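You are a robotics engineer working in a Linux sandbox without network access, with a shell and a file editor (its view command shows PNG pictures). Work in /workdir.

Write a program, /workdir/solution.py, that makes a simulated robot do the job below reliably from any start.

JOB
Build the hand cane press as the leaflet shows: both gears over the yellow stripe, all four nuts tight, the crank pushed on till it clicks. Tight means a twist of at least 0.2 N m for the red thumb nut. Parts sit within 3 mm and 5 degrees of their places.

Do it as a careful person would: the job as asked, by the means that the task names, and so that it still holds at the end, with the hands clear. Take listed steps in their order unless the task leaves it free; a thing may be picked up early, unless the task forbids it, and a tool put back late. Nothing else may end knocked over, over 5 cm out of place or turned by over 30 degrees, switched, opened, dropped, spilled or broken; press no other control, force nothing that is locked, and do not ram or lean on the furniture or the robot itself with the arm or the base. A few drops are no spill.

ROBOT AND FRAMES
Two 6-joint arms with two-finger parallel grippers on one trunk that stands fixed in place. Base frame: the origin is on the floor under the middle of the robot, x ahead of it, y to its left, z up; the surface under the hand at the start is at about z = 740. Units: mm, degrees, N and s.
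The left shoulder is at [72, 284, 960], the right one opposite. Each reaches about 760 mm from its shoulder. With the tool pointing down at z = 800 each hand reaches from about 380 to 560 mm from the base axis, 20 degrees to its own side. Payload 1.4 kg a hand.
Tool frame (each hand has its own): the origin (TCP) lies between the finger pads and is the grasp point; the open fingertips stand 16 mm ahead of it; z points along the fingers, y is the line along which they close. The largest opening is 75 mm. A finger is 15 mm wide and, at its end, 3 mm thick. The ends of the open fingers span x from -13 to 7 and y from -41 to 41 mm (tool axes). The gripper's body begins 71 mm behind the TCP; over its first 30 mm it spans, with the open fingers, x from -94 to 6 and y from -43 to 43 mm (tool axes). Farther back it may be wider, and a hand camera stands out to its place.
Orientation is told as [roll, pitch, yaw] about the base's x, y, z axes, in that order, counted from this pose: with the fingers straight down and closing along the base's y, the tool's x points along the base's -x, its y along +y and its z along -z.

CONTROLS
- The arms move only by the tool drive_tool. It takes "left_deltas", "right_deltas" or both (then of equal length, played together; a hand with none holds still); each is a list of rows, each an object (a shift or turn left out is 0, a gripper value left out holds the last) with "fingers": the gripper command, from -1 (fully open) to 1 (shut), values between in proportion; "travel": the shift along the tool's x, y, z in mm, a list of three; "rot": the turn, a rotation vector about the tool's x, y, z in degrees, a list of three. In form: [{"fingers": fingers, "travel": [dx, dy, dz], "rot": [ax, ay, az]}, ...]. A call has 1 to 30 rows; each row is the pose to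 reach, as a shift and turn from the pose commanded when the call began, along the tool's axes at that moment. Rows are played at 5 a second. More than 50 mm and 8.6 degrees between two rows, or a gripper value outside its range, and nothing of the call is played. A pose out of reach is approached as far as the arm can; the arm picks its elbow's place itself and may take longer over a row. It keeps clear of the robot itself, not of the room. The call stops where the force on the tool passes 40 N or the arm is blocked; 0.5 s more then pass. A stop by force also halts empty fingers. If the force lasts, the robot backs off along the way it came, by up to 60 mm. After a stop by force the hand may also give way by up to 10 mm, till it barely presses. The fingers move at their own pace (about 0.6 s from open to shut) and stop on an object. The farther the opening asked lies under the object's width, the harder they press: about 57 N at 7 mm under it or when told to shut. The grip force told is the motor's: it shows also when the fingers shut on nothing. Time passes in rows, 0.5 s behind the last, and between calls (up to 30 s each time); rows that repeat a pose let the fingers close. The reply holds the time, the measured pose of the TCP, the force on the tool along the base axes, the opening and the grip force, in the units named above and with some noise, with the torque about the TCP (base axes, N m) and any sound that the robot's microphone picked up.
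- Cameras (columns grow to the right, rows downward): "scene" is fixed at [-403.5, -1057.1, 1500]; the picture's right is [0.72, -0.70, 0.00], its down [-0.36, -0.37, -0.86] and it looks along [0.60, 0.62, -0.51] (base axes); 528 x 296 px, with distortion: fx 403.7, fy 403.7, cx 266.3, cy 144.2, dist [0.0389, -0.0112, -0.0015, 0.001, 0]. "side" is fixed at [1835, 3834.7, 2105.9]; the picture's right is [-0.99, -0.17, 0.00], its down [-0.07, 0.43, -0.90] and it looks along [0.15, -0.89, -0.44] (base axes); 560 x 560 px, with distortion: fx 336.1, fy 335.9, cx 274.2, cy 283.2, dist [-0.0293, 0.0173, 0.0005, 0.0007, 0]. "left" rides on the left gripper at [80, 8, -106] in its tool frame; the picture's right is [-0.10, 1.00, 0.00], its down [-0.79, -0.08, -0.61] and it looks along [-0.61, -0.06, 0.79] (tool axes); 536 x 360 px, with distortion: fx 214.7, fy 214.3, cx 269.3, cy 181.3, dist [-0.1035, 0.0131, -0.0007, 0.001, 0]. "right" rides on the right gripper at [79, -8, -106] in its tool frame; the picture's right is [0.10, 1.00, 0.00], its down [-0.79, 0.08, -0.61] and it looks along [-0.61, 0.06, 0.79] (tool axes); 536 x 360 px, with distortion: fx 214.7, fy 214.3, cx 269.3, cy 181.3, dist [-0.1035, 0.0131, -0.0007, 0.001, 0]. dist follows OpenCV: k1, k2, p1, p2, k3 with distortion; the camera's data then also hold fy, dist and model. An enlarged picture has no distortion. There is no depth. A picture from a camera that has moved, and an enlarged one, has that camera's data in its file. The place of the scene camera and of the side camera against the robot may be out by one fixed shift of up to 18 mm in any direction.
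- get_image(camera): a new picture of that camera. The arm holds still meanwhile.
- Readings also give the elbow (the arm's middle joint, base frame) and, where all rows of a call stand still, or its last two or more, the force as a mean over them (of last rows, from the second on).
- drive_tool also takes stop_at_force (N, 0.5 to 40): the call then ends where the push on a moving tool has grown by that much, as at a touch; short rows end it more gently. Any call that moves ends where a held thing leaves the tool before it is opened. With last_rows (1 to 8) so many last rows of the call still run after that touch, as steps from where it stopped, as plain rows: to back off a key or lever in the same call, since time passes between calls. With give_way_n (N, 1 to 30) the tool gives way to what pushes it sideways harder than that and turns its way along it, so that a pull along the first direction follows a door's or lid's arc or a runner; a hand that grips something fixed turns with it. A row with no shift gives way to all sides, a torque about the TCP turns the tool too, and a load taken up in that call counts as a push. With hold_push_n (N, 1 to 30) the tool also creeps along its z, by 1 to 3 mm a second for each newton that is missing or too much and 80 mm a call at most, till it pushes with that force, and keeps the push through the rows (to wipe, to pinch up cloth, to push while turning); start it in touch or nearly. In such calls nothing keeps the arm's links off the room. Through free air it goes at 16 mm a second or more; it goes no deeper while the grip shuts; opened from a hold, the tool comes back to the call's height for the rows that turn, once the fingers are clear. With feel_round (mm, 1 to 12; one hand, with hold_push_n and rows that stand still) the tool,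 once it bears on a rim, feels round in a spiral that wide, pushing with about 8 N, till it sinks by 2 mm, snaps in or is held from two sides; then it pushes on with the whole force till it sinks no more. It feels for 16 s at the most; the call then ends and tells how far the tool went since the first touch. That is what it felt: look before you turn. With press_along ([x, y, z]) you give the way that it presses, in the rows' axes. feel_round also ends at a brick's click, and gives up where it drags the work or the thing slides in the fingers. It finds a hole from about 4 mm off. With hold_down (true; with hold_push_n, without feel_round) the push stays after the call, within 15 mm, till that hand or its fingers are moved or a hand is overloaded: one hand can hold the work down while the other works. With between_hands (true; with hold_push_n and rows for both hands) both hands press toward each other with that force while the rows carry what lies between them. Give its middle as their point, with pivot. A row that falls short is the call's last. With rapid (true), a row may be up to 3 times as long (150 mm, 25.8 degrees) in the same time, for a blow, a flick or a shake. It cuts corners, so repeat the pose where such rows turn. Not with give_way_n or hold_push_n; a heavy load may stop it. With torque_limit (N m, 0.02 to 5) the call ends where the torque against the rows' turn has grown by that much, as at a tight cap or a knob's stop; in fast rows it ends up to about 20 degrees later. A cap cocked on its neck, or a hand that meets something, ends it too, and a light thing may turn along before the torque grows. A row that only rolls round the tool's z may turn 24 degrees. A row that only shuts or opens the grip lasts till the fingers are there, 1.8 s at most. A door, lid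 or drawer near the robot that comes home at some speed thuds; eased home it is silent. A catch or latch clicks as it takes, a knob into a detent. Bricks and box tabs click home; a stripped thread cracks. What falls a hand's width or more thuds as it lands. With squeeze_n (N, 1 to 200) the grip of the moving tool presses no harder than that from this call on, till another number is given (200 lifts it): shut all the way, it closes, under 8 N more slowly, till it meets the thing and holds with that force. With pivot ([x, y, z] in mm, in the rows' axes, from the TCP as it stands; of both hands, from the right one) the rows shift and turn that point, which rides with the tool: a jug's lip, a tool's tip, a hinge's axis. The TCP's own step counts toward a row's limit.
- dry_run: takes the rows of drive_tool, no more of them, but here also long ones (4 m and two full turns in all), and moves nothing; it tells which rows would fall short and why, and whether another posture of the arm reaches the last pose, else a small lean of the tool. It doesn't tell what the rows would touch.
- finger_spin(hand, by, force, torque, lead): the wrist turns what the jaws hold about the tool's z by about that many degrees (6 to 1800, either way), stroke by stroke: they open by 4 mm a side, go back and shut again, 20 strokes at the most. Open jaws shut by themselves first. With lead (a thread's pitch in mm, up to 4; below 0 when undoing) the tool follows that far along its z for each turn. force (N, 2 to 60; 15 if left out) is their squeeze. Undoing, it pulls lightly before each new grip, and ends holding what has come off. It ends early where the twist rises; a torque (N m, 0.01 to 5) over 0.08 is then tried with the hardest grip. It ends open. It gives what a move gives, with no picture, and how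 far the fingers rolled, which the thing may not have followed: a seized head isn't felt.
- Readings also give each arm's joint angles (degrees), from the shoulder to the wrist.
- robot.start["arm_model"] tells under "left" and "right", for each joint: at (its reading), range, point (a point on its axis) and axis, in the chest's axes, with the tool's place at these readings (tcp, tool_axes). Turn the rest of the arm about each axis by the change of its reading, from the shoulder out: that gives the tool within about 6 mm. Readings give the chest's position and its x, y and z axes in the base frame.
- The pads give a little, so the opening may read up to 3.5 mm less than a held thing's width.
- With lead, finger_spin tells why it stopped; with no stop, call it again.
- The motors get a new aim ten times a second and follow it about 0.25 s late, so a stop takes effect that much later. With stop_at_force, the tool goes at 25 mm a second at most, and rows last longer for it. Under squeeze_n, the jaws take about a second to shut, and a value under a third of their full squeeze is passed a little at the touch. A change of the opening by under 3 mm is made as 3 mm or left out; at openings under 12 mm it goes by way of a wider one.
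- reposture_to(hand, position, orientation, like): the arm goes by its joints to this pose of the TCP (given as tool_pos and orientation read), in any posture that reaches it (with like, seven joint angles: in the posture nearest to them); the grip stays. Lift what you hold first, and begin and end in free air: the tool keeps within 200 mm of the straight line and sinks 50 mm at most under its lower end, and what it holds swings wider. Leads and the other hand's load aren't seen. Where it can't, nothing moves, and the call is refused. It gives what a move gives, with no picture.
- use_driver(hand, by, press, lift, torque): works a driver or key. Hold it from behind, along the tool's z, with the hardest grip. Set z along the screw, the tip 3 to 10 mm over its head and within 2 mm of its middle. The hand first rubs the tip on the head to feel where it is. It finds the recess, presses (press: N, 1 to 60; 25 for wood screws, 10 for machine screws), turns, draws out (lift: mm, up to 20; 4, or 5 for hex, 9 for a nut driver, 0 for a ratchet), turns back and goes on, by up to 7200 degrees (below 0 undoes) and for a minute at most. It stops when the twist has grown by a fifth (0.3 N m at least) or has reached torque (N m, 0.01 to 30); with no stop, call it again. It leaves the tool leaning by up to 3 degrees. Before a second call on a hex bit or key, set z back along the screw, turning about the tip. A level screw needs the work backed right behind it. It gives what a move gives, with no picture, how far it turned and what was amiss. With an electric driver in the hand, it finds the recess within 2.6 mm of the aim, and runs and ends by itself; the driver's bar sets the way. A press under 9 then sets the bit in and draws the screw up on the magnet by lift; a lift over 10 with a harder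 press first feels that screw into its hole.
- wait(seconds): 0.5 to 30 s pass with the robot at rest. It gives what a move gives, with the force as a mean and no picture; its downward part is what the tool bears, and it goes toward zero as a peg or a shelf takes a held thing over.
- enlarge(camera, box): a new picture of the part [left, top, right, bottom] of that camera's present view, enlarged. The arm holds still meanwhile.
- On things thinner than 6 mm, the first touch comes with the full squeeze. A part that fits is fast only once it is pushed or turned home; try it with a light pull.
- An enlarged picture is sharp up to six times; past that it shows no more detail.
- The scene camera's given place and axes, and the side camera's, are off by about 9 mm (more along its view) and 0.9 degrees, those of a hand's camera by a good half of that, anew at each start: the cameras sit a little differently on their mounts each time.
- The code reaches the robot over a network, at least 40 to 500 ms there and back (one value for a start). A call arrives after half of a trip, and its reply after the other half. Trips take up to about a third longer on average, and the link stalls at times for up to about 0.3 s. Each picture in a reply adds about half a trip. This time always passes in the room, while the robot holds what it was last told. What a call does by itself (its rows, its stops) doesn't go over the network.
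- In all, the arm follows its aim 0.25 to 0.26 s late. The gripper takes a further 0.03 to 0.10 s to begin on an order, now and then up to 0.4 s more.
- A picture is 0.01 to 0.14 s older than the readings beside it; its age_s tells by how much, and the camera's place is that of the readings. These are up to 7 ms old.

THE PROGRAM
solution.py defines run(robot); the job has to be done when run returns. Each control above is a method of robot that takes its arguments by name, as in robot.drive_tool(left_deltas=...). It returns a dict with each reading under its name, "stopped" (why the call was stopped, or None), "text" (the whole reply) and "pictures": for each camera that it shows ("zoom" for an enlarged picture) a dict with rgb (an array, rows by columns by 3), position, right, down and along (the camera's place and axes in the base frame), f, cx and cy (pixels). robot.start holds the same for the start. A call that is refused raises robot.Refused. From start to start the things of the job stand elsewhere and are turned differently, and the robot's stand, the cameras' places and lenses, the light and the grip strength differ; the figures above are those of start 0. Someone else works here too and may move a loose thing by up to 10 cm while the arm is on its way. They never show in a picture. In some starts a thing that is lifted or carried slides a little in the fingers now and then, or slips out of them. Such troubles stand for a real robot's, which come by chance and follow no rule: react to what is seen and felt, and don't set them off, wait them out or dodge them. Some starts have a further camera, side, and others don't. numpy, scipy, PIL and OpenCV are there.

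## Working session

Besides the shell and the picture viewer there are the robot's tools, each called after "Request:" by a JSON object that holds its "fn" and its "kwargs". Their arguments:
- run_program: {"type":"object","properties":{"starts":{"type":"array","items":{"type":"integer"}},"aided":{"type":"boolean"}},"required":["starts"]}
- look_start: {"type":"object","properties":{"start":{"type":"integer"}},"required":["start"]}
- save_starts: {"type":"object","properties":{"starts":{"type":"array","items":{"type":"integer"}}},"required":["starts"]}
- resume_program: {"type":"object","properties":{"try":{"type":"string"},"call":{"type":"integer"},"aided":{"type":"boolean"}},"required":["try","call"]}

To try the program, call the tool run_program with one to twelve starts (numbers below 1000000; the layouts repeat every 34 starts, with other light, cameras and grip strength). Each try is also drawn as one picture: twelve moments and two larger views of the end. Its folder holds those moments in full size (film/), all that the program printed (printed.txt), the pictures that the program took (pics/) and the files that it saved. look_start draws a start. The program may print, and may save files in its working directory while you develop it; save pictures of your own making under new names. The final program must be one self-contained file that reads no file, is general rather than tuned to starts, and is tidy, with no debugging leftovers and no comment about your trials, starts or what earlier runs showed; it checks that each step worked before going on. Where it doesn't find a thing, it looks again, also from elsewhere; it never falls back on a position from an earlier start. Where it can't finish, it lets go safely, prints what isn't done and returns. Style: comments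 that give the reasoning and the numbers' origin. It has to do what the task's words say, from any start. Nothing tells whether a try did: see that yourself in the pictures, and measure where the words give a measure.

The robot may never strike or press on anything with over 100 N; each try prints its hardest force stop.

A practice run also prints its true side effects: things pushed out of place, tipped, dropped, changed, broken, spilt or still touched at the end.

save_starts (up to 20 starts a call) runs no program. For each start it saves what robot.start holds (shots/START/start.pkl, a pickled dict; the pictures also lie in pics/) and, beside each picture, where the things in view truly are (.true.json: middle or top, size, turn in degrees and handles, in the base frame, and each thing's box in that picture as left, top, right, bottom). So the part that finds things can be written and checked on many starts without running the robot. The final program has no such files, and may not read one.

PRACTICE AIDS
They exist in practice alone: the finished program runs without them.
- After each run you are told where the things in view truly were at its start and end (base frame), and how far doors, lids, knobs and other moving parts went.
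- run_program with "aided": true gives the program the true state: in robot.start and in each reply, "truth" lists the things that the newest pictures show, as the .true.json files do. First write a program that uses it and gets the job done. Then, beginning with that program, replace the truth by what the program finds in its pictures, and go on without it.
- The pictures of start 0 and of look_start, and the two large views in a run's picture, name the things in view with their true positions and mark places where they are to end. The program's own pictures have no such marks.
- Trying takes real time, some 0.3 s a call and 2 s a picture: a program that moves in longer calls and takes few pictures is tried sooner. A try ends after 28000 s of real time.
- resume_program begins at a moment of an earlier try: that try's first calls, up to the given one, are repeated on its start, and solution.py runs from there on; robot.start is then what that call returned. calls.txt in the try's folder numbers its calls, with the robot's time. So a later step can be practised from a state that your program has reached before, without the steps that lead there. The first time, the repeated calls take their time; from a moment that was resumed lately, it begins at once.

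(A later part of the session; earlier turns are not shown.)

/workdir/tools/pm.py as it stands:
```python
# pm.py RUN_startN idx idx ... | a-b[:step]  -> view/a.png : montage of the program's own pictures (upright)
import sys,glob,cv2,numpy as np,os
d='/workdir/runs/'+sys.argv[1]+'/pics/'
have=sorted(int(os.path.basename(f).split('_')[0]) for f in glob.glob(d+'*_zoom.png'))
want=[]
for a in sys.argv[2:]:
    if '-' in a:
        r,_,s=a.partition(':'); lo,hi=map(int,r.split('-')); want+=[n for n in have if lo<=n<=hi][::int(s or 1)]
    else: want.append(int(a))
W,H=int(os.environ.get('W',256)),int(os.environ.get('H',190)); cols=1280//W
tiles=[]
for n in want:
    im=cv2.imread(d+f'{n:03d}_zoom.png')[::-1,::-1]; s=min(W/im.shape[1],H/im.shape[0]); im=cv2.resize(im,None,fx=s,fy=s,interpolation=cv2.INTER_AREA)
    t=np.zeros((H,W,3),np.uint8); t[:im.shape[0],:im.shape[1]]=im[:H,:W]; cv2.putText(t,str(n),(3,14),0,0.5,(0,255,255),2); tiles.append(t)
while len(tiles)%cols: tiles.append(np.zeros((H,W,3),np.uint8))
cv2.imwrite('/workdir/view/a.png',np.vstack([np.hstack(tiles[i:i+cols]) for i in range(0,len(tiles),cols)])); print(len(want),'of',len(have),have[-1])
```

View /workdir/view/a.png

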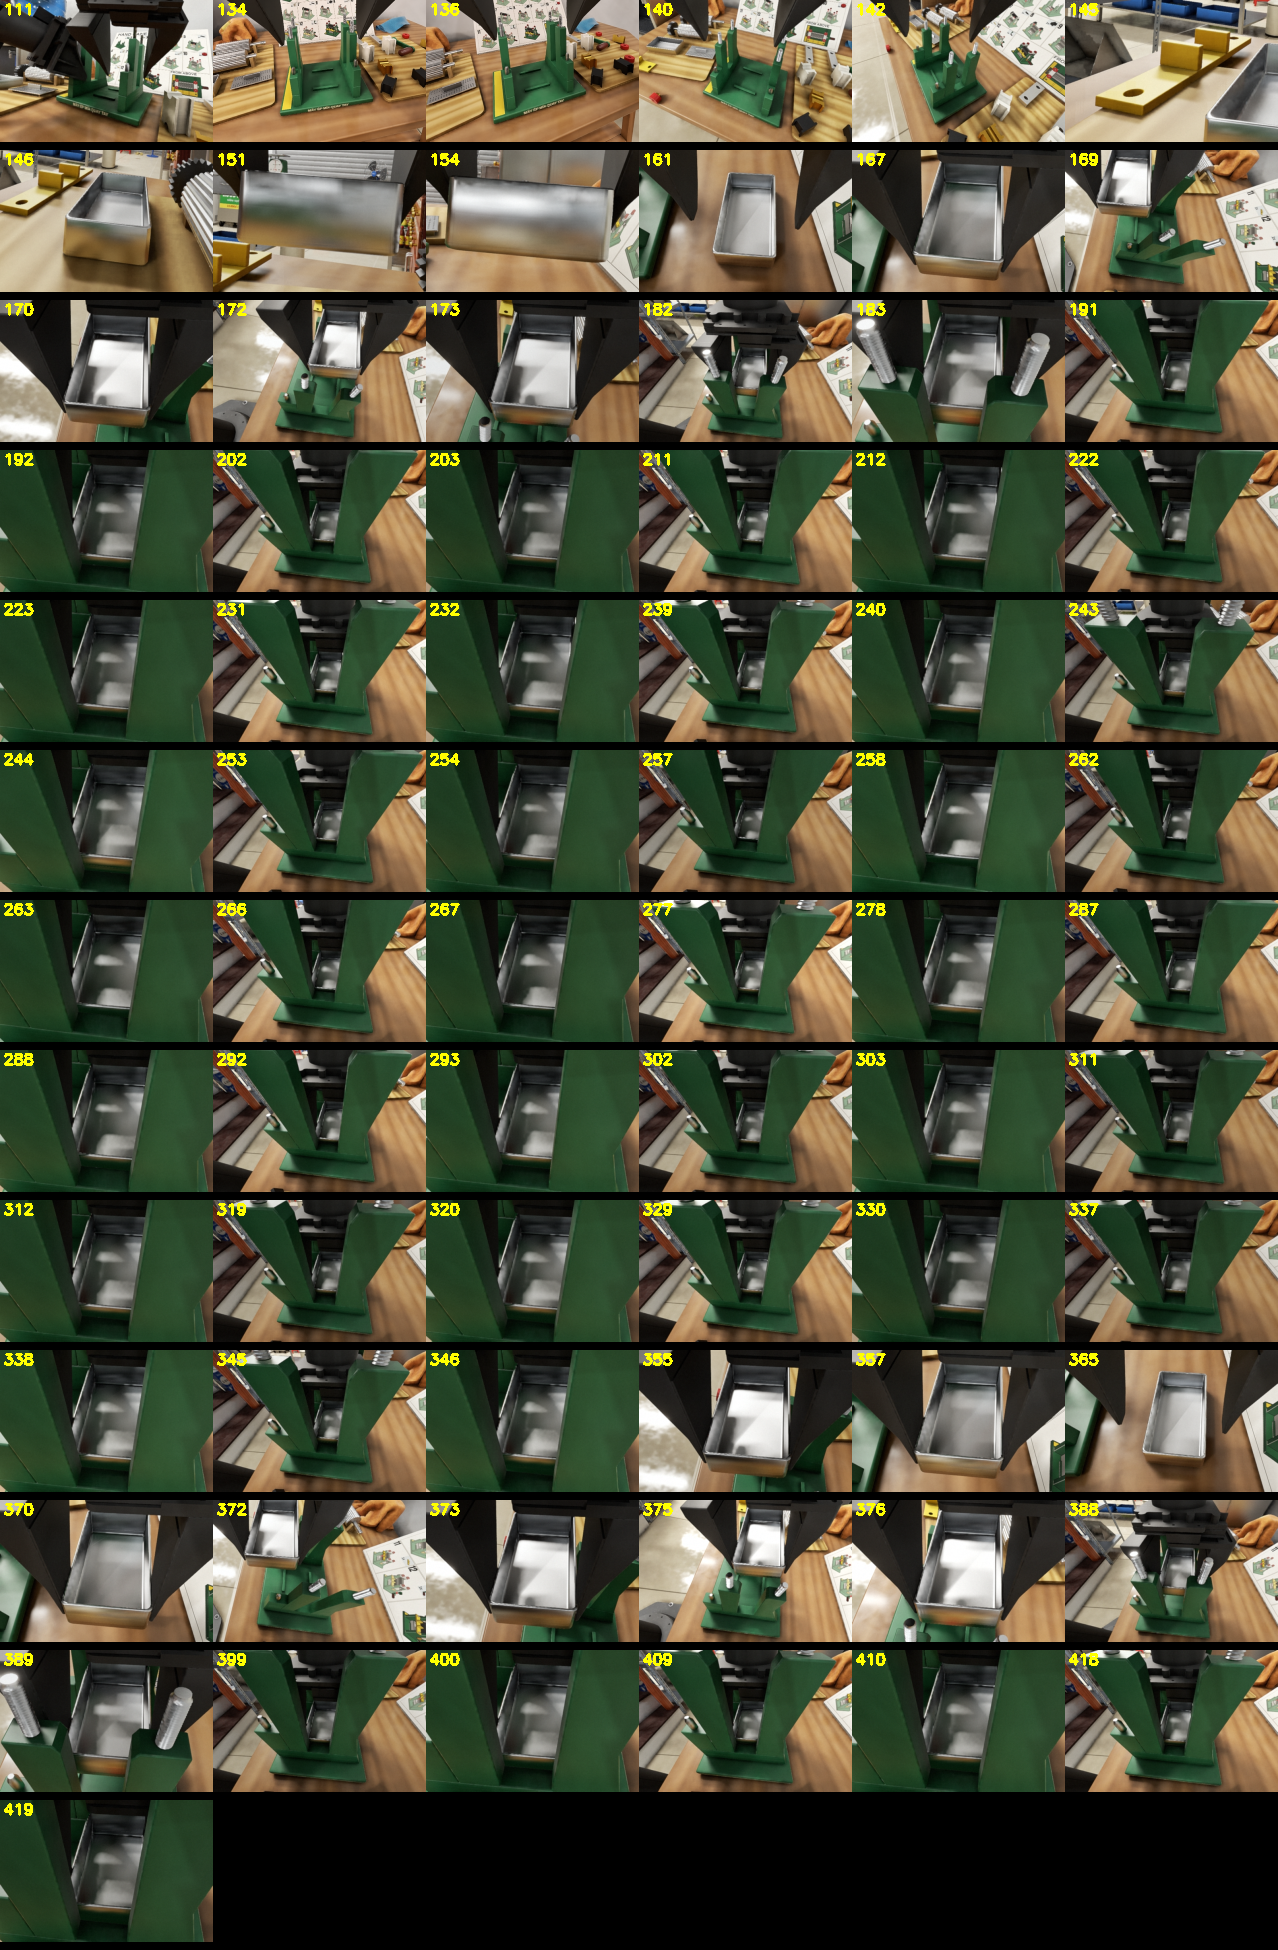

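```bash
cd /workdir; W=320 H=220 python3 tools/pm.py 041_start102 420-447; cp view/a.png view/b.png; W=320 H=220 python3 tools/pm.py 041_start105 570-622; cat src/85_plan.py
```

```text
12 of 189 630
16 of 180 632
# ----------------------------------------------------------------------------
# Planning: which hand takes a part how, and where it is put down on the way
# ----------------------------------------------------------------------------
HOVER = 60.0      # above a grip, the fingertips then clear the tallest loose part
CRADLES = Shape(mirrored([box((56, 68), (-18, 18), (-32, 0))], 'x'), pitch=10)
# Turns of the tool about the middle of the pads that lower one finger, with or without drawing back by 3 mm.
SKEWS = [shift(z=7 - back) @ turn('x', a) @ shift(z=-7) for a in (12, -12, 24, -24) for back in (0, 3)]


def strain(room):
    """The cost of a posture with so many degrees left to the joints' limits."""
    return np.where(room > 4, (np.maximum(14 - room, 0) / 5) ** 2, np.inf)


def tightness(clearance):
    return np.where(clearance > 0, 4 * (1 - clearance / AMPLE) ** 2, np.inf)


def lifted(tools, mm):
    """Tool poses raised by so many mm, in the plane of the pads so that they slide off what they held."""
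    out = np.array(tools)
    y = out[..., :3, 1]
    out[..., :3, 3] += mm * unit(UP - y[..., 2:] * y)
    return out


class World:
    """What is known to lie where."""

    def __init__(self, hands):
        self.hands, self.press, self.ground, self.parts, self.fixtures = hands, None, None, [], []
        self.missed = []      # (side, tool pose) of the grips that came to nothing

    def solids(self, *without, press=None):
        press = self.press if press is None else press
        return ([(FRAME, press)] + self.fixtures +
                [(p.kind.shape, press @ p.pose if p.fitted else p.pose) for p in self.parts if p not in without])

    def screens(self, part, press=None):
        """What may hide a part from a camera."""
        return [(shape, T, 1.0) for shape, T in self.solids(part, press=press) if shape is not CRADLES]

    def hovering(self, kind, T):
        """How far a part at pose T would be above its rest on the table, a board or cradles."""
        if np.all(np.abs(apply(inv(self.press) @ T, kind.shape.middle)[:2]) < FRAME.probes[-1, :2]):
            return 0.0      # it lies in the press, at whatever height it shows
        corners = apply(T, kind.shape.corners)
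        return (corners[:, 2] - (TABLE_Z + BOARD + CRADLE if kind in ROLLERS else self.ground.height(corners))).min()

    def clearance(self, side, tools, openings, solids, load=None, spare=0.0):
        """Of the hand and forearm at each tool pose, and of the points (tool axes) of what it holds.

        It is reckoned up to AMPLE + spare.
        """
        q = joints(side, tools)
        reach, height = wrist_point(q)
        wrist = shoulder(side) + rot('z', q[:, 0])[..., 0] * (reach[:, None] + 20) + UP * height[:, None]
        knuckle = tools[:, :3, 3] - HAND * tools[:, :3, 2] - TCP_OFF_AXIS * tools[:, :3, 0]
        points, margins = [hand_points(tools, openings), np.stack([wrist, knuckle], 1)], [HAND_SAMPLES[:, 3], [48, 48]]
        if load is not None:
            points.append(load @ tools[:, :3, :3].transpose(0, 2, 1) + tools[:, None, :3, 3])
            margins.append(np.full(len(load), 3))
        points, margins = np.concatenate(points, 1).astype(np.float32), np.concatenate(margins)
        out = room(points, margins + spare, solids) + spare
        rows, columns = np.nonzero(points[..., 2] - margins < TABLE_Z + BOARD + AMPLE + spare)
        low = points[rows, columns]
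        # A fingertip that brushes the table does no harm, so less room is wanted there.
        np.minimum.at(out, rows, 3 * (low[:, 2] - margins[columns] - self.ground.height(low)))
        # The robot's trunk ends about 175 mm ahead of its axis and 925 mm up.
        out = np.minimum(out, (np.maximum(points[..., 0] - 175, points[..., 2] - 925) - margins).min(1))
        # The leaflet leans back by about a third of its height.
        some = points[:, ::7]
        return np.minimum(out, (25 + 0.35 * (some[..., 2] - TABLE_Z) - self.ground.beyond(some)).min(1))

    def reach_costs(self, side, tools, level=TABLE_Z):
        """The cost of each of these tool poses above a bare top at that level."""
        cost = np.full(tools.shape[:-2], np.inf)
        lowest = (tools[..., 2, :] @ HAND_CORNERS.T).min(-1)
        down = (tools[..., 2, 2] < -0.15) & (np.abs(tools[..., 2, 1]) < 0.9) & (lowest > level)
        tools, slack = tools[down], self.hands[side].slack
        cost[down] = strain(np.minimum(slack(tools), slack(lifted(tools, HOVER)))) + (1 + tools[:, 2, 2]) ** 2 * 4
        return cost

    def table_costs(self, side, widths, tools, solids, wanted=True):
        """As reach_costs for the wanted ones of some grips, with the solids and the table in the way."""
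        cost = np.where(np.reshape(wanted, (-1, 1)), self.reach_costs(side, tools), np.inf)
        for mm in (0, 25, HOVER):
            i, j = np.nonzero(cost < np.inf)
            if len(i):
                tight = tightness(self.clearance(side, lifted(tools[i, j], mm), np.minimum(widths[i] + 2 * PLAY, WIDEST), solids))
                cost[i, j] += tight if mm == 0 else 0.2 * tight
        for tool in [T for other, T in self.missed if other == side]:
            cost += 8 * ((norm(tools[..., :3, 3] - tool[:3, 3]) < 30) & ((tools[..., :3, :3] * tool[:3, :3]).sum((-1, -2)) > 2.7))
        return cost

    def pick_costs(self, side, part, later=None, without=None):
        """The cost of each grip on a part where it lies, the tool's poses for them, and the part's span between the fingers.

        later: what each grip will cost afterward. Unless a good one fits square, the fingers may
        also close askew; the part then rights itself between the pads.
        """
        kind, wanted = part.kind, True if later is None else later < np.inf
        tools = part.pose @ kind.grips
        options = [(self.table_costs(side, kind.widths, tools, self.solids(part, without), wanted), tools, kind.widths)]
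        if later is None or (options[0][0].min(1) + later).min() > later.min() + 12:
            skewed = [(tools @ skew, kind.widths, norm(gap(np.eye(4), skew))) for skew in SKEWS]
            for a in (15, -15, 30, -30, 45, -45)[:6 if kind in PLATES else 0 if kind in ROLLERS else 2]:
                swung = turn('z', a) @ tools
                swung[..., :3, 3] += (tools - swung)[..., :3, :] @ (0, 0, 7, 1)
                skewed.append((swung, (kind.widths + 15 * np.sin(np.radians(abs(a)))) / np.cos(np.radians(a)), abs(a)))
            wanted = wanted & (options[0][0].min(1) == np.inf)
            options += [(self.table_costs(side, spans, other, self.solids(without), wanted) + 6 + degrees / 3, other, spans)
                        for other, spans, degrees in skewed]
        costs, tools, spans = [np.array(column) for column in zip(*options)]
        k, (i, j) = costs.argmin(0), np.indices(costs.shape[1:])
        return costs[k, i, j], tools[k, i, j], spans[k, i]

    def place_costs(self, side, place, press, hand=None):
        """The cost of each grip for fitting a part, and how far above its place the hand has to let go.

        Given a hand that holds it already, only that grip is judged, and by 3 mm and degrees more kindly.
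        """
        kind, solids = place.kind, [(FRAME, press)] + [(p.kind.shape, press @ p.pose) for p in self.parts if p.fitted]
        grips, widths, grace = kind.grips, kind.widths, 0
        if hand:
            grips, widths, grace = inv(hand.held)[None, None], np.array([hand.width]), 3
        corners = [*place.way, place.pose]
        poses = corners[:1] + [T for a, b in zip(corners, corners[1:]) for T in line(a, b, 5 if place.drop > 10 else 15, 5)]
        cost = np.zeros(grips.shape[:2])
        drop, going = np.full(cost.shape, np.inf), np.ones(cost.shape, bool)
        if kind is CRANK:    # it is pushed on by its hub; the farther the wrist is off the shaft's line, the more it bends
            going = (norm(grips[..., 1:3, 3]) < 10 + 2 * grace) & (np.abs(grips[..., 0, 1]) < 0.5)
            cost = (norm((grips @ (-TCP_OFF_AXIS, 0, -HAND, 1))[..., 1:3]) / 60) ** 2 + angle(place.pose[:3, 2], UP) / 15
        for T in poses:
            i, j = np.nonzero(going)
            tools, offset = press @ T @ grips[i, j], T[:3, 3] - place.pose[:3, 3]
            here = strain(self.hands[side].slack(tools) + grace) + np.where(tools[:, 2, 2] < 0.1 + 0.05 * grace, 0, np.inf)
            ok = here < np.inf
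            if ok.any():
                here[ok] += tightness(self.clearance(side, tools[ok], widths[i[ok]] + 7, solids) + 0.5 + grace)
            ok = here < (np.where(norm(offset) < place.drop, 2 + cost[i, j], np.inf) if place.drop > 10 else np.inf)
            going[i, j] = ok
            cost[i[ok], j[ok]], drop[i[ok], j[ok]] = np.maximum(cost[i, j], here)[ok], norm(offset)
        if kind is NUT:      # the camera has to see its top from well above, and held upright it doesn't swivel
            sight_line = unit((grips @ self.hands[side].mount[:, 3])[..., :3])
            cost = cost + 8 * (1 + grips[..., 2, 2]) + (np.maximum(angle(sight_line, UP) - 45, 0) / 12) ** 2
        return np.where(drop <= place.drop + 0.1 + grace, cost + drop / 15, np.inf), drop

    def strokes(self, side, place, grip):
        """For every 5 degrees that a grip on a nut is turned clockwise, how much farther the hand can turn from there."""
        tools = self.press @ place.pose @ turn('z', -np.arange(0, 360, 5)) @ grip
        # The hand comes from above. Up there, with the arm nearly straight, the wrist can stay 15 degrees short of its aim.
        free = (self.hands[side].slack(tools) > 5) & (self.hands[side].slack(shift(z=35) @ tools) > 5.5)
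        if free.any():
            free[free] = self.clearance(side, shift(z=3) @ tools[free], 42, self.solids(place.part)) > 0
        # A step must also be a short one for the wrist, which can't pass from one end of its roll to the other.
        q = joints(side, tools)
        free &= np.roll(free, -1) & (np.abs(np.roll(q, -1, axis=0) - q).max(1) < 20)
        return 5 * np.cumprod([np.roll(free, -k) for k in range(46)], axis=0).sum(0)

    def resting_places(self, kind, solids):
        """Spots well inside the table's edge that are clear of the solids.

        Returns for each spot the poses in which a part could rest there, and their costs.
        """
        ground, shape, cells = self.ground, kind.shape, self.ground.cells.copy()
        cells[..., 2] = ground.height(cells)
        free = np.min([solid.distance(apply(inv(T), cells[::2, ::2] + z * UP)) for solid, T in solids for z in (5, 25)], axis=0)
        spots = cells[::5, ::5].reshape(-1, 3)
        spots = spots[(ground.within(ground.table, spots) > min(shape.radius, 45) + 15) & (ground.beyond(spots) < -shape.radius)]
        rests = kind.flat[::1 if len(kind.twins) > 4 else 3]
        outlines = (box(*np.linspace(shape.probes[0], shape.probes[-1], 4).T) - shape.middle) @ rests.transpose(0, 2, 1)
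        covered = spots[:, None, None, :2] + outlines[..., :2]      # by each spot and way of resting
        index = np.round((covered - cells[0, 0, :2]) @ ground.bench[:2, 1::-1] / (2 * ground.CELL)).astype(int)
        index = tuple(np.moveaxis(np.clip(index, 0, np.array(free.shape) - 1), -1, 0))
        clear, board = free[index].min(-1), ground.on_board(cells[::2, ::2])[index]
        cost = np.where(clear > 10, (np.maximum(60 - clear, 0) / 20) ** 2, np.inf)
        cost += (norm(spots[:, None, :2] - (400, 0)) / 250) ** 2      # rather where both hands reach well
        cost += 25 * ((board.min(-1) < 2) & (board.max(-1) > -8))      # on a board's edge it would lean
        cost += 3 * (1 - (rests[:, None] @ kind.twins[:, :3, :3])[..., 2, 2].max(-1))      # rather upright
        best = []
        for k in np.argsort(cost.min(1)):
            if len(best) < 24 and all(norm(spots[k] - spots[best]) > 44):
                best.append(k)
        poses = [[pose(spot - R @ shape.middle * (1, 1, 0) - UP * kind.lowest(R), R) for R in rests] for spot in spots[best]]
        return np.array(poses), cost[best]

    def stopover(self, part, starts, ends, keep_out=()):
        """Where to put a part down so that a hand can take it to its place from there.

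        starts and ends: for each side, the costs of the grips for taking it now and for fitting it.
        Returns (cost, side, pose, that side's grip costs there), or None.
        """
        kind, solids = part.kind, self.solids(part) + list(keep_out)
        poses, extra = self.resting_places(kind, solids)
        levels = poses[:, 0, 2, 3] + kind.lowest(poses[:, 0, :3, :3])
        reach = {side: np.vstack([self.reach_costs(side, some[:, None, None] @ kind.grips, level).min(-1)
                                  for some, level in zip(poses, levels)]) for side in starts}
        spots, poses, extra = np.indices(extra.shape)[0].ravel(), poses.reshape(-1, 4, 4), extra.ravel()
        # To put it down just as it lies would gain nothing.
        alike = np.einsum('ijk,ljk->il', poses[:, :3, :3], (part.pose @ kind.twins)[:, :3, :3]).max(1) > 2.95
        extra[alike & (norm(poses[:, :3, 3] - part.pose[:3, 3]) < 20)] = np.inf
        first, last = [{side: cost.min(1) + kind.grip_costs for side, cost in costs.items()} for costs in (starts, ends)]

        def cheapest(costs, there):
            return np.min([(costs[side] + there[side]).min(-1) for side in there], axis=0)

        def total(there):
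            return cheapest(first, there) + np.minimum(cheapest(last, there), 80)

        # A grip that won't do for fitting it may still do for carrying it on to a second stop.
        onward = extra + cheapest(last, reach)
        last = {side: np.minimum(last[side], 25 + kind.grip_costs + (reach[side] + onward[:, None]).min(0)) for side in reach}
        bounds = extra + total(reach)
        best, tried = (np.inf,), np.zeros(spots[-1] + 1)
        for k in np.argsort(bounds):
            if bounds[k] >= best[0] - 3 or tried.sum() >= 30 and best[0] < np.inf:
                break
            if tried[spots[k]] < (4 if best[0] < np.inf else 10):
                tried[spots[k]] += 1
                wanted = {side: (first[side] < np.inf) | (last[side] + reach[side][k] < bounds[k] + 8) for side in starts}
                tools = poses[k] @ kind.grips
                there = {side: self.table_costs(side, kind.widths, tools, solids, wanted[side]) for side in starts}
                cost = extra[k] + total({side: there[side].min(1) for side in there})
                if cost < best[0]:
                    side = min(there, key=lambda side: (first[side] + there[side].min(1)).min())
                    best = (cost, side, poses[k], there[side])
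        return best if best[0] < np.inf else None
```

View /workdir/view/b.png

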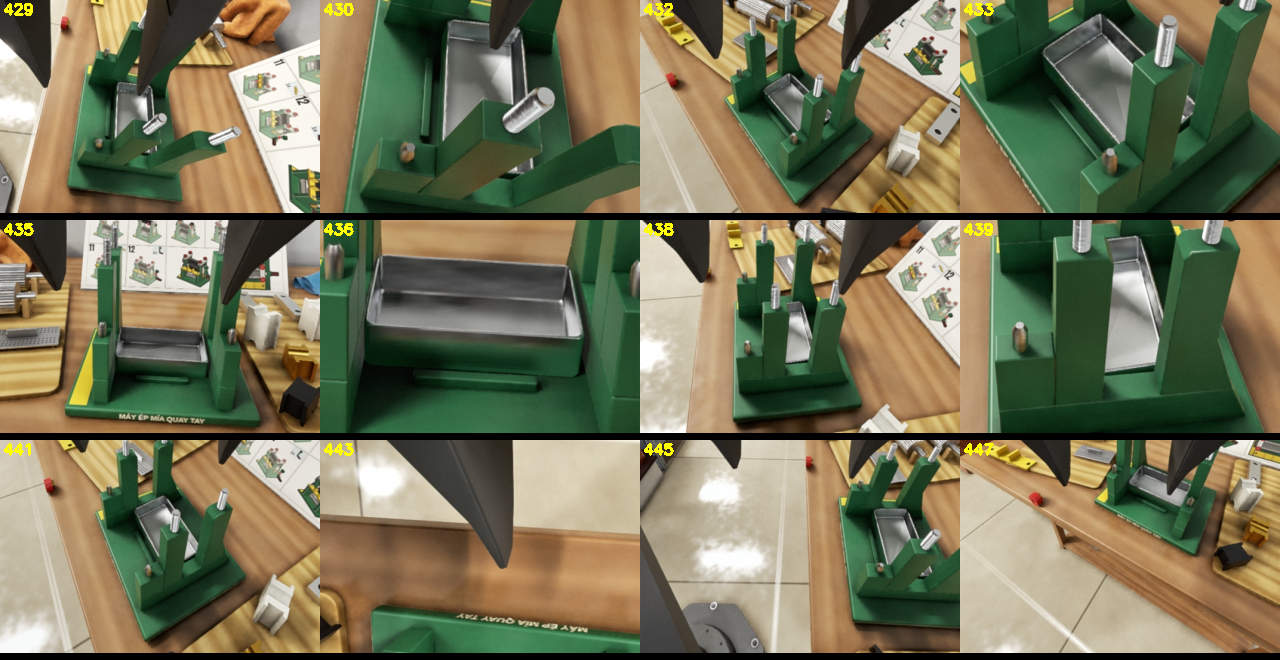

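View /workdir/view/a.png

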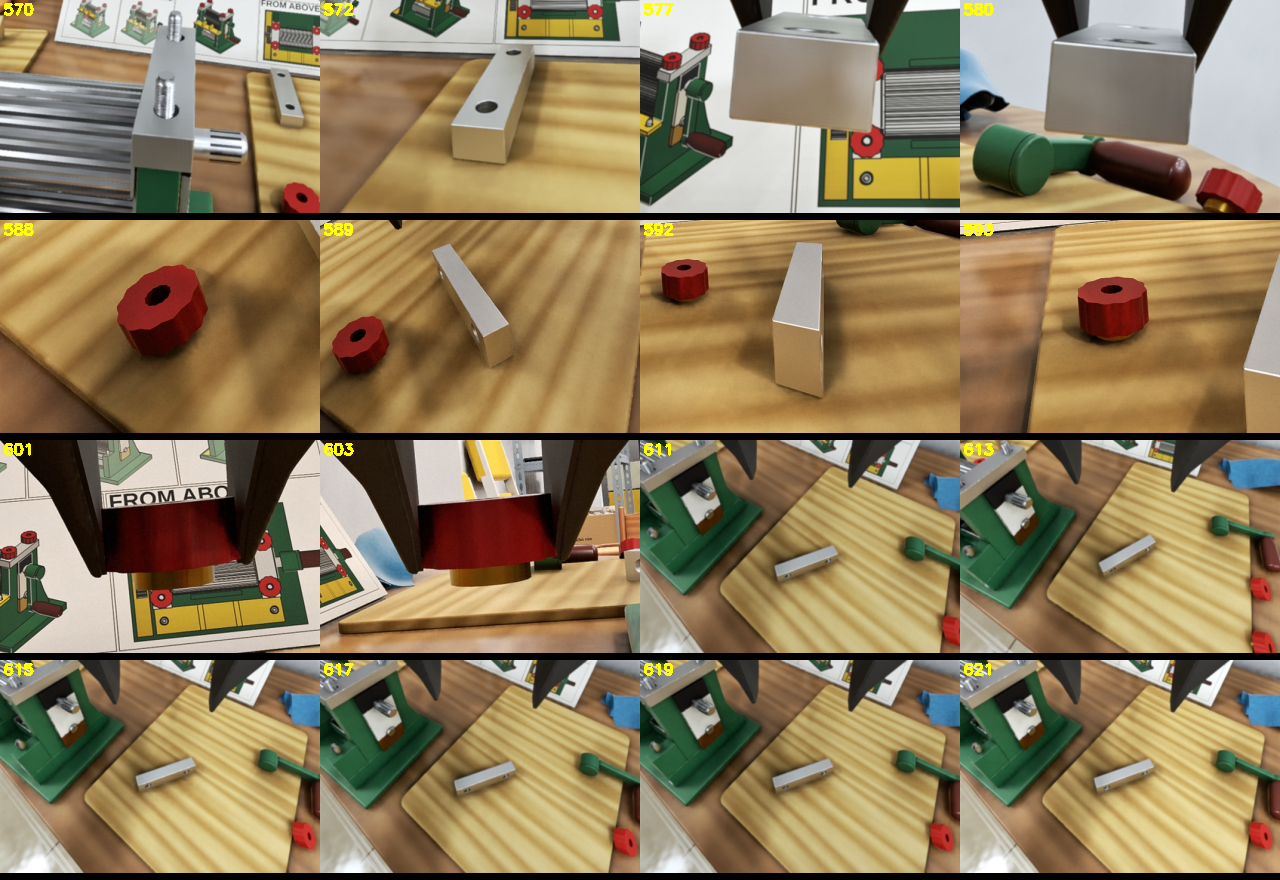

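```bash
cd /workdir; sed -n 1,109p src/40_models.py | grep -n -A14 -E "^def (frame_shape|pan_shape|bridge_shape|strainer_shape)|^[A-Z_, ]+ = " | cut -c1-150 | head -90; sed -n 1,103p src/80_grips.py; sed -n 1,40p src/70_kinds.py
```

```text
7:TABLE_Z = 740.0
8:BOARD = 8.0           # thickness of the two boards that the parts lie on
9:CRADLE = 4.7          # a roller's cradles hold its gear this high above the board
10:CHEEK_X = 64.0        # middle of a cheek
11:STUD_Y, STUD_TOP, POST_TOP = 30.0, 181.5, 153.0
12:PIN_Y, PIN_TOP, PIER_TOP = -59.2, 103.7, 86.9
13:FLOOR_TOP, WALL_TOP = 14.4, 43.5
14-
15-
16-def face_circle(axis, place, radius, middle, facing, sides=16):
17-    return prism(axis, [place], circle(radius, middle, sides)), np.eye(3)['xyz'.index(axis)] * facing
18-
19-
20:def frame_shape():
21-    x = (CHEEK_X - 7.7, CHEEK_X + 7.7)
22-    post = prism('x', x, [(16.3, WALL_TOP), (41.7, WALL_TOP), (41.7, POST_TOP), (20.3, POST_TOP), (16.3, POST_TOP - 4)])
23-    stud = lathe('z', [(POST_TOP, 3.7), (STUD_TOP - 0.7, 3.7), (STUD_TOP, 3.2)], (CHEEK_X, STUD_Y), 16)
24-    pin = lathe('z', [(PIER_TOP, 3.7), (PIN_TOP - 3.9, 3.7), (PIN_TOP, 2)], (CHEEK_X, PIN_Y), 16)
25-    wall = prism('x', x, [(-71.9, FLOOR_TOP), (72.4, FLOOR_TOP), (57.8, WALL_TOP), (-71.9, WALL_TOP)])
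26-    pier = box(x, (-71.9, -41.7), (WALL_TOP, PIER_TOP))
27-    gusset = prism('x', x, [(41.7, WALL_TOP), (57.8, WALL_TOP), (41.7, 88.9)])
28-    cheek = mirrored([post, stud], 'y') + [pin, wall, pier, gusset]
29-    rails = mirrored([box((-30.4, 30.4), (28.2, 34), (FLOOR_TOP, 16.8))], 'y')
30-    stripe = prism('z', [FLOOR_TOP], [(-96.2, -75), (-77.6, -75), (-77.6, 75), (-96.2, 75)])
31-    shape = Shape(mirrored(cheek, 'x') + rails + [box((-99.3, 99.3), (-77.5, 77.5), (2.3, FLOOR_TOP))], [(stripe, UP)], 3.0)
32-    x, y, z = shape.points.T
33-    shape.plain = (z < np.where(y < -50, PIER_TOP, POST_TOP) + 0.1) & (x > -75)      # not steel, not the stripe
34-    return shape
--
47:def bridge_shape():
48-    """Its long edges say nothing of where it ends, so the holes get many samples."""
49-    holes = [face_circle('z', 6.8 * s, 5, (0, STUD_Y * t), s, 40) for s in (1, -1) for t in (1, -1)]
50-    return Shape([box((-11, 11), (-43.9, 43.9), (-6.8, 6.8))], holes, 2.2, shiny=True)
51-
52-
53-def nut_shape():
54-    """A red body with twelve ribs on a brass boss. Its distance is told from its size, so the ribs count."""
55-    rib = np.array([(12.2, -3.27), (13.5, 0), (12.2, 3.27)])
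56-    ribs = [prism('z', (-4, 8), np.vstack([rib, -rib])) @ rot('z', a) for a in range(0, 180, 30)]
57-    bore = [face_circle('z', 8 * s, 4.1, (0, 0), s) for s in (1, -1)]
58-    shape = Shape(ribs + [lathe('z', [(-8, 7.8), (-4, 7.8)], sides=24)], bore, 1.0)
59-    shape.plain = shape.points[:, 2] > -4.1
60-    shape.sharp &= np.abs(shape.tangents[:, 2]) < 0.5      # the ribs are shaded as if round
61-    return shape
--
70:def pan_shape():
71-    def wall(low, high):
72-        return np.array([(*p, -13.3) for p in low] + [(*p, 13.3) for p in high])
73-    side = wall(itertools.product((-52.8, 52.8), (26.2, 27.3)), itertools.product((-54, 54), (27.3, 28.4)))
74-    end = wall(itertools.product((51.7, 52.8), (-27.3, 27.3)), itertools.product((52.9, 54), (-28.4, 28.4)))
75-    floor = box((-52.8, 52.8), (-27.3, 27.3), (-13.3, -12))
76-    return Shape(mirrored([side], 'y') + mirrored([end], 'x') + [floor], pitch=1.5, shiny=True)
77-
78-
79:def strainer_shape():
80-    feet = mirrored(mirrored([box((38, 42), (14, 18), (-10.5, -3.5))], 'x'), 'y')
81-    return Shape([box((-49, 49), (-24, 24), (-3.5, -2)), box((-20, 20), (-1.5, 1.5), (-2, 10.6))] + feet, pitch=1.5)
82-
83-
84-def roller_shape(end):
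85-    """The gear's teeth and the body's flutes show as smooth outlines of about these radii."""
86-    return Shape([lathe('x', [(-92, 27.3), (-80, 27.3)], sides=32), lathe('x', [(-50.3, 24.3), (50.3, 24.3)], sides=32),
87-                  lathe('x', [(-94, 6.7), (end - 1, 6.7), (end, 6)], sides=16)])
88-
89-
90-def crank_shape():
91-    """The origin is the mouth of the socket; the arm hangs down."""
92-    end = (0, -73.3)
93-    return Shape([lathe('x', [(0, 11.7), (1, 12.7), (23.3, 12.7), (24.3, 11.7)], sides=24),
--
100:FINGER = np.array([(13.3, -5.1, 6.1, 1.0, 2.5, 0), (3.7, -14.2, 6.2, 1.1, 4.2, 0), (-13.7, -28.4, 6.7, 5.5, 7.2, 0.7),
101-                   (-32.7, -44.1, 7.2, 12.1, 14.7, 1.8), (-50.7, -64.5, 6.3, 21.5, 23.4, 1.5), (-64.7, -95, 6.9, 25.6, 28, 0.9)])
102-
103-
104-def finger_pieces(opening):
105-    cuts = [np.array([(lo, back, z), (hi, back, z), (hi, t_hi, z), (lo, t_lo, z)]) + (0, opening / 2, 0)
106-            for z, lo, hi, t_lo, t_hi, back in FINGER]
107-    return [np.vstack(cuts[i:i + 2]) for i in range(len(cuts) - 1)]
108-
109-
# ----------------------------------------------------------------------------
# The room that a hand takes up, the grips on each kind of part, and the parts' places
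# ----------------------------------------------------------------------------
PLAY = 5.0        # room between each open finger and the part
AMPLE = 8.0       # more clearance than this makes no difference


def hand_samples():
    """Points on one finger, and on the rest of the hand, each with the margin it needs as a fourth column."""
    tip = prism('z', [16], [(-6, 0), (6, 0), (6, 3), (-6, 3)])      # the fingertips stand 16 mm ahead of the TCP
    first, *others = finger_pieces(0)
    end, root = Shape([np.vstack([tip, first]), others[0]], pitch=4), Shape(others[1:], pitch=9)
    finger = [np.vstack([s.points[s.sharp], s.skin]) for s in (end, root)]
    finger = np.vstack([np.c_[p, np.full(len(p), margin)] for p, margin in zip(finger, (0.5, 1.5))])
    body = Shape([box((-91, 4), (-40, 40), (-98, -70))], pitch=9)
    rack = box(np.linspace(-91, 3, 12), np.linspace(-36, 36, 9), [-69])      # close enough together to meet a stud
    wrist = lathe('z', [(z, 22) for z in range(-110, -200, -15)], (-44, 0), 10)
    bracket, camera = np.linspace((-20, 0, -124), (80, 0, -116), 12), [(86, y, -114) for y in (-8, 8)]
    rest = [(np.vstack([body.points, body.skin, rack]), 5), (wrist, 12), (bracket, 8), (camera, 14)]
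    return finger, np.vstack([np.c_[p, np.full(len(p), margin)] for p, margin in rest])


FINGER_SAMPLES, BODY_SAMPLES = hand_samples()
HAND_SAMPLES = np.vstack([FINGER_SAMPLES, FINGER_SAMPLES * (1, -1, 1, 1), BODY_SAMPLES]).astype(np.float32)
HAND_OPENS = np.repeat(np.float32([0.5, -0.5, 0]), [len(FINGER_SAMPLES), len(FINGER_SAMPLES), len(BODY_SAMPLES)])
# A few of its outermost points, for a quick test against the table.
HAND_CORNERS = np.insert(np.vstack([prism('y', (-5, 5), [(7, 17), (-7, 17), (-15.5, 4), (96, -114)]),
                                    box((-96, 8), (-44, 44), (-102, -66))]), 3, 1, axis=1)


def hand_points(tools, openings):
    tools = np.asarray(tools, np.float32)
    points = HAND_SAMPLES[:, :3] @ tools[:, :3, :3].transpose(0, 2, 1) + tools[:, None, :3, 3]
    return points + (np.float32(openings).reshape(-1, 1) * HAND_OPENS)[..., None] * tools[:, None, :3, 1]


def room(points, margins, solids):
    """For each row of points, the least distance to the solids less the points' margins, at most AMPLE."""
    out = np.full(len(points), AMPLE)
    reach = AMPLE + margins
    for shape, T in solids:
        corners = apply(T, shape.probes)
        rows, columns = np.nonzero(points[..., 2] - reach < corners[:, 2].max())
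        near = points[rows, columns]
        for k in (0, 1):
            keep = np.abs(near[:, k] - corners[:, k].mean()) < np.ptp(corners[:, k]) / 2 + reach[columns]
            rows, columns, near = rows[keep], columns[keep], near[keep]
        for i in range(0, len(rows), 20000):
            part = slice(i, i + 20000)
            np.minimum.at(out, rows[part], shape.distance(apply(inv(T), near[part])) - margins[columns[part]])
    return out


def pinches(point, across, down, width, angles, backs, cost=0.0):
    """Grips that close along across, at point. The fingers point along down, turned about across by each
    of the angles; the TCP stays so many mm (backs) short of the point. Each is (tool pose, width, cost)."""
    for a, (rank, back), side in itertools.product(angles, enumerate(backs), (1, -1)):
        y, z = side * np.array(across), from_rotvec(np.array(across) * a) @ down
        yield pose(point - back * z, np.array([np.cross(y, z), y, z]).T), width, cost + 0.6 * rank


def give_grips(kind, *families):
    """Keeps the grips that differ and in which only the pads touch the part. kind.grips[i, j] is grip i on twin j."""
    tools, widths, costs = [np.array(a) for a in zip(*itertools.chain(*families))]
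    free = room(hand_points(tools, widths + 4), HAND_SAMPLES[:, 3], [(kind.shape, np.eye(4))]) > 0
    kept = []
    for i in np.flatnonzero(free):
        if not kept or np.abs((kind.twins @ tools[i])[:, None] - tools[kept]).max((2, 3)).min() > 0.01:
            kept.append(i)
    kind.grips, kind.widths, kind.grip_costs = kind.twins @ tools[kept][:, None], widths[kept], costs[kept]


def block_grips(half):
    """Across the faces, as it goes between the posts; or across a flange, to stand it up.

    To tip it over, the hand leans one way for taking it and the other way for setting it down; with
    its body toward the table, it can lean by little more than 35 degrees.
    """
    return (pinches((0, 0, half - 10), X_AXIS, -UP, 25, range(-180, 180, 10), (2, 6, 10, 14)),
            pinches((10.6, 0, half - 13.8), Y_AXIS, -X_AXIS, 40, range(-105, 106, 15), (0, 4), 2),
            *[pinches((9, 0, z), Y_AXIS, -X_AXIS, 40, np.arange(-65, 66, 5), (4, 8), 3) for z in (half - 6, 6 - half)])


def roller_grips():
    """Across the body. The gear draws the centre of weight some 10 mm its way."""
    return [pinches((x, 0, 0), Y_AXIS, -UP, 49, range(-50, 51, 10), (2,), ((x + 10) / 25) ** 2) for x in range(-40, 41, 10)]


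for block, half in ((BRASS, 13.8), (WHITE, 26.8), (BLACK, 12.8)):
    give_grips(block, *block_grips(half))
for roller in ROLLERS:
    give_grips(roller, *roller_grips())
give_grips(NUT, pinches((0, 0, 3), Y_AXIS, -UP, 26, range(-180, 180, 10), (6, 8)))
give_grips(BRIDGE, *[pinches((0, y, 3), X_AXIS, -UP, 22, range(-70, 71, 10), (6, 8.5, 11), y / 10) for y in (0, 15)])
give_grips(FEED, pinches((0, 0, 3), X_AXIS, -UP, 48, range(-70, 71, 10), (5, 7.5)),
           pinches((21, 0, 0), Y_AXIS, -UP, 31, range(-180, 180, 15), (3, 6, 10), 2))
give_grips(PAN, *[pinches((x, 0, 2), Y_AXIS, -UP, 56, range(-50, 51, 10), (5, 8), (x / 35) ** 2) for x in range(0, 45, 4)],
           pinches((53.3, 0, 6), X_AXIS, -UP, 1.1, range(-60, 61, 10), (6, 9), 3))
give_grips(STRAINER, pinches((0, 0, 7), X_AXIS, -UP, 40, range(-60, 61, 10), (8.5, 11)),
           pinches((0, 0, 7), Y_AXIS, -UP, 3, range(-50, 51, 10), (8.5, 11), 1))
give_grips(CRANK, *[pinches((x, 0, 0), rot('x', a) @ Y_AXIS, -X_AXIS, 25, range(-120, 121, 15), [back], x / 3 - 5)
                    for a in range(0, 180, 30) for x, back in ((15, 4), (18, 6), (19, 9))],
           pinches((12, 0, 0), X_AXIS, -UP, 24, range(-150, 151, 15), (3, 6), 3),
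# ----------------------------------------------------------------------------
# The kinds of part: how they look, how they may lie, and how to hold them
# ----------------------------------------------------------------------------
X_AXIS, Y_AXIS = np.eye(3)[:2]
HALF_TURN = [np.eye(4), turn('z', 180)]
ANY_SIDE_UP = HALF_TURN + [turn('x', 180), turn('y', 180)]


def all_round(axis):
    return [turn(axis, a) for a in range(0, 360, 15)]


class Kind:
    """weight: in N. sure: a likeness that only a true fit reaches. twins: the turns that leave the part as it was.
    ups: its directions that point up when it rests flat."""

    def __init__(self, name, count, weight, shape, colour, sure, twins, ups, leans=True):
        self.name, self.count, self.weight, self.shape, self.colour = name, count, weight, shape, colour
        self.sure, self.twins, self.leans = sure, np.array(twins), leans
        self.rests = [least_turn(np.array(up) + 1e-6, UP) for up in ups]
        self.flat = self.distinct([rot('z', a) @ R for R in self.rests for a in range(0, 360, 6)], 4)
        self.tilted = None

    def distinct(self, turns, degrees):
        """Thins out a list of turns, so that no two, twins counted, lie closer than so many degrees."""
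        kept = turns[0][None]
        for R in turns[1:]:
            traces = (R @ self.twins[:, :3, :3]).reshape(-1, 9) @ kept.reshape(-1, 9).T
            if traces.max() < 1 + 2 * np.cos(np.radians(degrees + 7.5 * (len(self.twins) > 4))):
                kept = np.concatenate([kept, R[None]])
        return kept

    def any_way(self):
        """Turns that cover all the ways in which it might lean."""
        if self.tilted is None:
            slim = self.shape.radius > 45      # a long part leans by little, but its heading matters more
            leans = [rot('x', a) @ rot('y', b) for a in (-16, 0, 16) for b in (-8, 0, 8)]
            turns = ([R @ lean for R in self.flat for lean in leans] if slim else
                     list(Rotation.random(3000, random_state=0).as_matrix()))
            self.tilted = self.distinct(turns, 6 if slim else 15)
```

```bash
cd /workdir; cat exp/r1.py; grep -n "def restore" -A22 exp/spy.py; ls runs | grep -E "_start(0|34|68|136)$"; grep -n -E "pan|advance|bed|check_place" runs/030_start34/log.txt | sed -n 1,60p | cut -c1-200
```

```text
@guarded
def run(robot):
    job=Builder(robot); JOB[:]=[job]
    job.get_bearings(); job.survey(); checkpoint(job,'survey')
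    job.attempt(job.draw_near,job.end_costs); checkpoint(job,'near')
    failed=set()
    for n in ORDER:
        step=job.steps[n]
        for m in range(step[0].kind.count):
            if failed & {2,3,4,5} and n in (3,4,5,6,10) or 7 in failed and n==8: continue
            try: job.attempt(job.fit_one,step)
            except Unfinished as e: log('UNFINISHED',e); failed.add(n)
            truth(); checkpoint(job,f's{n}_{m}')
    job.stand_clear()
    job.view_frame(job.hands[-1],60,45,0); truth()
    job.view_frame(job.hands[1],20,50,0); truth()
    print('failed',failed,'doubts',job.doubts)
159:def restore(robot,path):
160-    class U(pickle.Unpickler):
161-        def persistent_load(s,n): return robot if n=='robot' else globals()[n[1:]] if n[0]=='C' else NAMED[n]
162-    STATE['calls'],job,extra=U(open(path,'rb')).load()
163-    fresh=leaflet()
164-    for a,b in zip(fresh,job.steps):
165-        for x,y in zip(a,b): x.part=y.part; x.turns=getattr(y,'turns',0.); x.done=getattr(y,'done',y.part is not None)
166-    for h in job.hands.values():
167-        for k,v in dict(bias=np.zeros(6),weight=0.,push=np.zeros(3),retreat=[],clicked=False).items(): h.__dict__.setdefault(k,v)
168-        h.__dict__.pop('droop',None)
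169-    for p in job.world.parts: p.__dict__.setdefault('rise',0.)
170-    job.hands[1].mate,job.hands[-1].mate=job.hands[-1],job.hands[1]; job.world.hands=job.hands; job.world.__dict__.setdefault('missed',[]); job.__dict__.setdefault('doubts',[]); job.steps=fresh; job.__dict__.setdefault('frame_moved',False); JOB[:]=[job]
171-    return job
172-_play=Hand.play
173-def play_(s,aims,*a,**k):
174-    r=_play(s,aims,*a,**k)
175-    if STATE.get('where') in('screw_down','tighten'): log('play',len(aims),k,r,'M',s.reading('ft_torque').round(2).tolist(),'F',s.reading('contact_force'),'lag',gap(s.tool,forward(s.side,aims[-1])))
176-    return r
177-Hand.play=play_
178-def guarded(f):
179-    def run(robot):
180-        try: f(Spy(robot))
181-        except (Exception,KeyboardInterrupt): log(traceback.format_exc()); builtins.print(traceback.format_exc()[-600:])
013_start0
027_start0
030_start34
037_start136
111:  52     found pan [674.8 -34.2 755.1] up [-0.  0.  1.]
290: 148 fit_one (pan>[ 0.  0. 28.])
291: 148   put_in (pan>[ 0.  0. 28.])
292: 148     fetch (pan>[ 0.  0. 28.])
293: 148       move pan@[674.8 -34.2 761.4] .
294: 148         take pan@[674.8 -34.2 761.4] -1 .
296: 149           inspect right pan@[674.8 -34.2 761.4]
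298: 151             best pan 0.53 1.00 [15.9 23.9 -4.8 -3.2 -4.5 -0.3]
299: 151             recognise pan 0.46
300: 151             best pan 0.59 1.00 [ 0.9  1.  -0.3  0.5 -0.4 -1.1]
306: 153                 found pan [678.1 -33.7 754.7] up [0. 0. 1.]
307: 153               note_parts -> (pan@[678.1 -33.7 761.6])
312: 153       move pan@[678.1 -33.7 761.6] .
313: 153         take pan@[678.1 -33.7 761.6] -1 .
315: 154           inspect right pan@[678.1 -33.7 761.6]
317: 156             best pan 0.51 1.00 [19.3 29.7 -4.5 -3.9 -5.  -1.1]
318: 156             recognise pan 0.40
319: 156             best pan 0.54 1.00 [ 0.7  0.9  0.5  1.2 -0.8 -0.7]
325: 158                 found pan [677.3 -33.  754.8] up [0. 0. 1.]
326: 158               note_parts -> (pan@[677.3 -33.  761.6])
331: 158       move pan@[677.3 -33.  761.6] .
332: 158         take pan@[677.3 -33.  761.6] -1 .
334: 159           inspect right pan@[677.3 -33.  761.6]
336: 161             best pan 0.53 1.00 [ 7.3 10.2 -5.4  2.3 -1.7 -1.2]
337: 161             recognise pan 0.42
338: 161             best pan 0.62 1.00 [ 1.   2.1 -1.1 -0.5 -0.9 -0.6]
344: 163                 found pan [677.7 -33.3 754.6] up [0. 0. 1.]
345: 163               note_parts -> (pan@[677.7 -33.3 761.7])
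350: 163       move pan@[677.7 -33.3 761.7] .
351: 163         take pan@[677.7 -33.3 761.7] -1 .
353: 164           inspect right pan@[677.7 -33.3 761.7]
355: 166             best pan 0.52 0.99 [ 5.4  8.2 -4.7  0.2 -3.6 -1.7]
356: 166             recognise pan 0.43
357: 166             best pan 0.55 1.00 [ 0.5  1.3 -0.6  0.  -0.5 -0.6]
363: 168                 found pan [677.7 -33.1 754.8] up [0. 0. 1.]
364: 168               note_parts -> (pan@[677.7 -33.1 761.5])
369: 168       move pan@[677.7 -33.1 761.5] .
370: 168         take pan@[677.7 -33.1 761.5] -1 .
372: 169           inspect right pan@[677.7 -33.1 761.5]
374: 171             best pan 0.57 1.00 [ 5.3  7.1 -4.9  0.8 -1.4 -1.4]
375: 171             recognise pan 0.44
376: 171             best pan 0.58 1.00 [ 0.9  1.9 -0.5  0.2 -1.1 -0.7]
382: 173                 found pan [678.  -33.2 754.9] up [0. 0. 1.]
383: 173               note_parts -> (pan@[678.  -33.2 761.6])
388: 173       move pan@[678.  -33.2 761.6] .
389: 173         take pan@[678.  -33.2 761.6] -1 .
391: 174           inspect right pan@[678.  -33.2 761.6]
393: 176             best pan 0.59 1.00 [ 5.   6.5 -4.8  1.  -0.8 -1.3]
394: 176             recognise pan 0.46
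395: 176             best pan 0.59 1.00 [ 0.5  1.2 -0.3  0.4 -0.7 -0.8]
401: 178                 found pan [677.8 -33.7 755. ] up [0. 0. 1.]
402: 178               note_parts -> (pan@[677.8 -33.7 761.5])
407: 178       move pan@[677.8 -33.7 761.5] .
408: 178         take pan@[677.8 -33.7 761.5] -1 .
410: 179           inspect right pan@[677.8 -33.7 761.5]
412: 181             best pan 0.57 1.00 [ 5.9  7.8 -4.9  0.7 -1.7 -1.9]
413: 181             recognise pan 0.40
414: 181             best pan 0.51 1.00 [ 0.5  0.2  0.5  0.7 -1.3 -0.4]
420: 183                 found pan [677.5 -33.9 753.6] up [0. 0. 1.]
421: 183               note_parts -> (pan@[677.5 -33.9 761.4])
```

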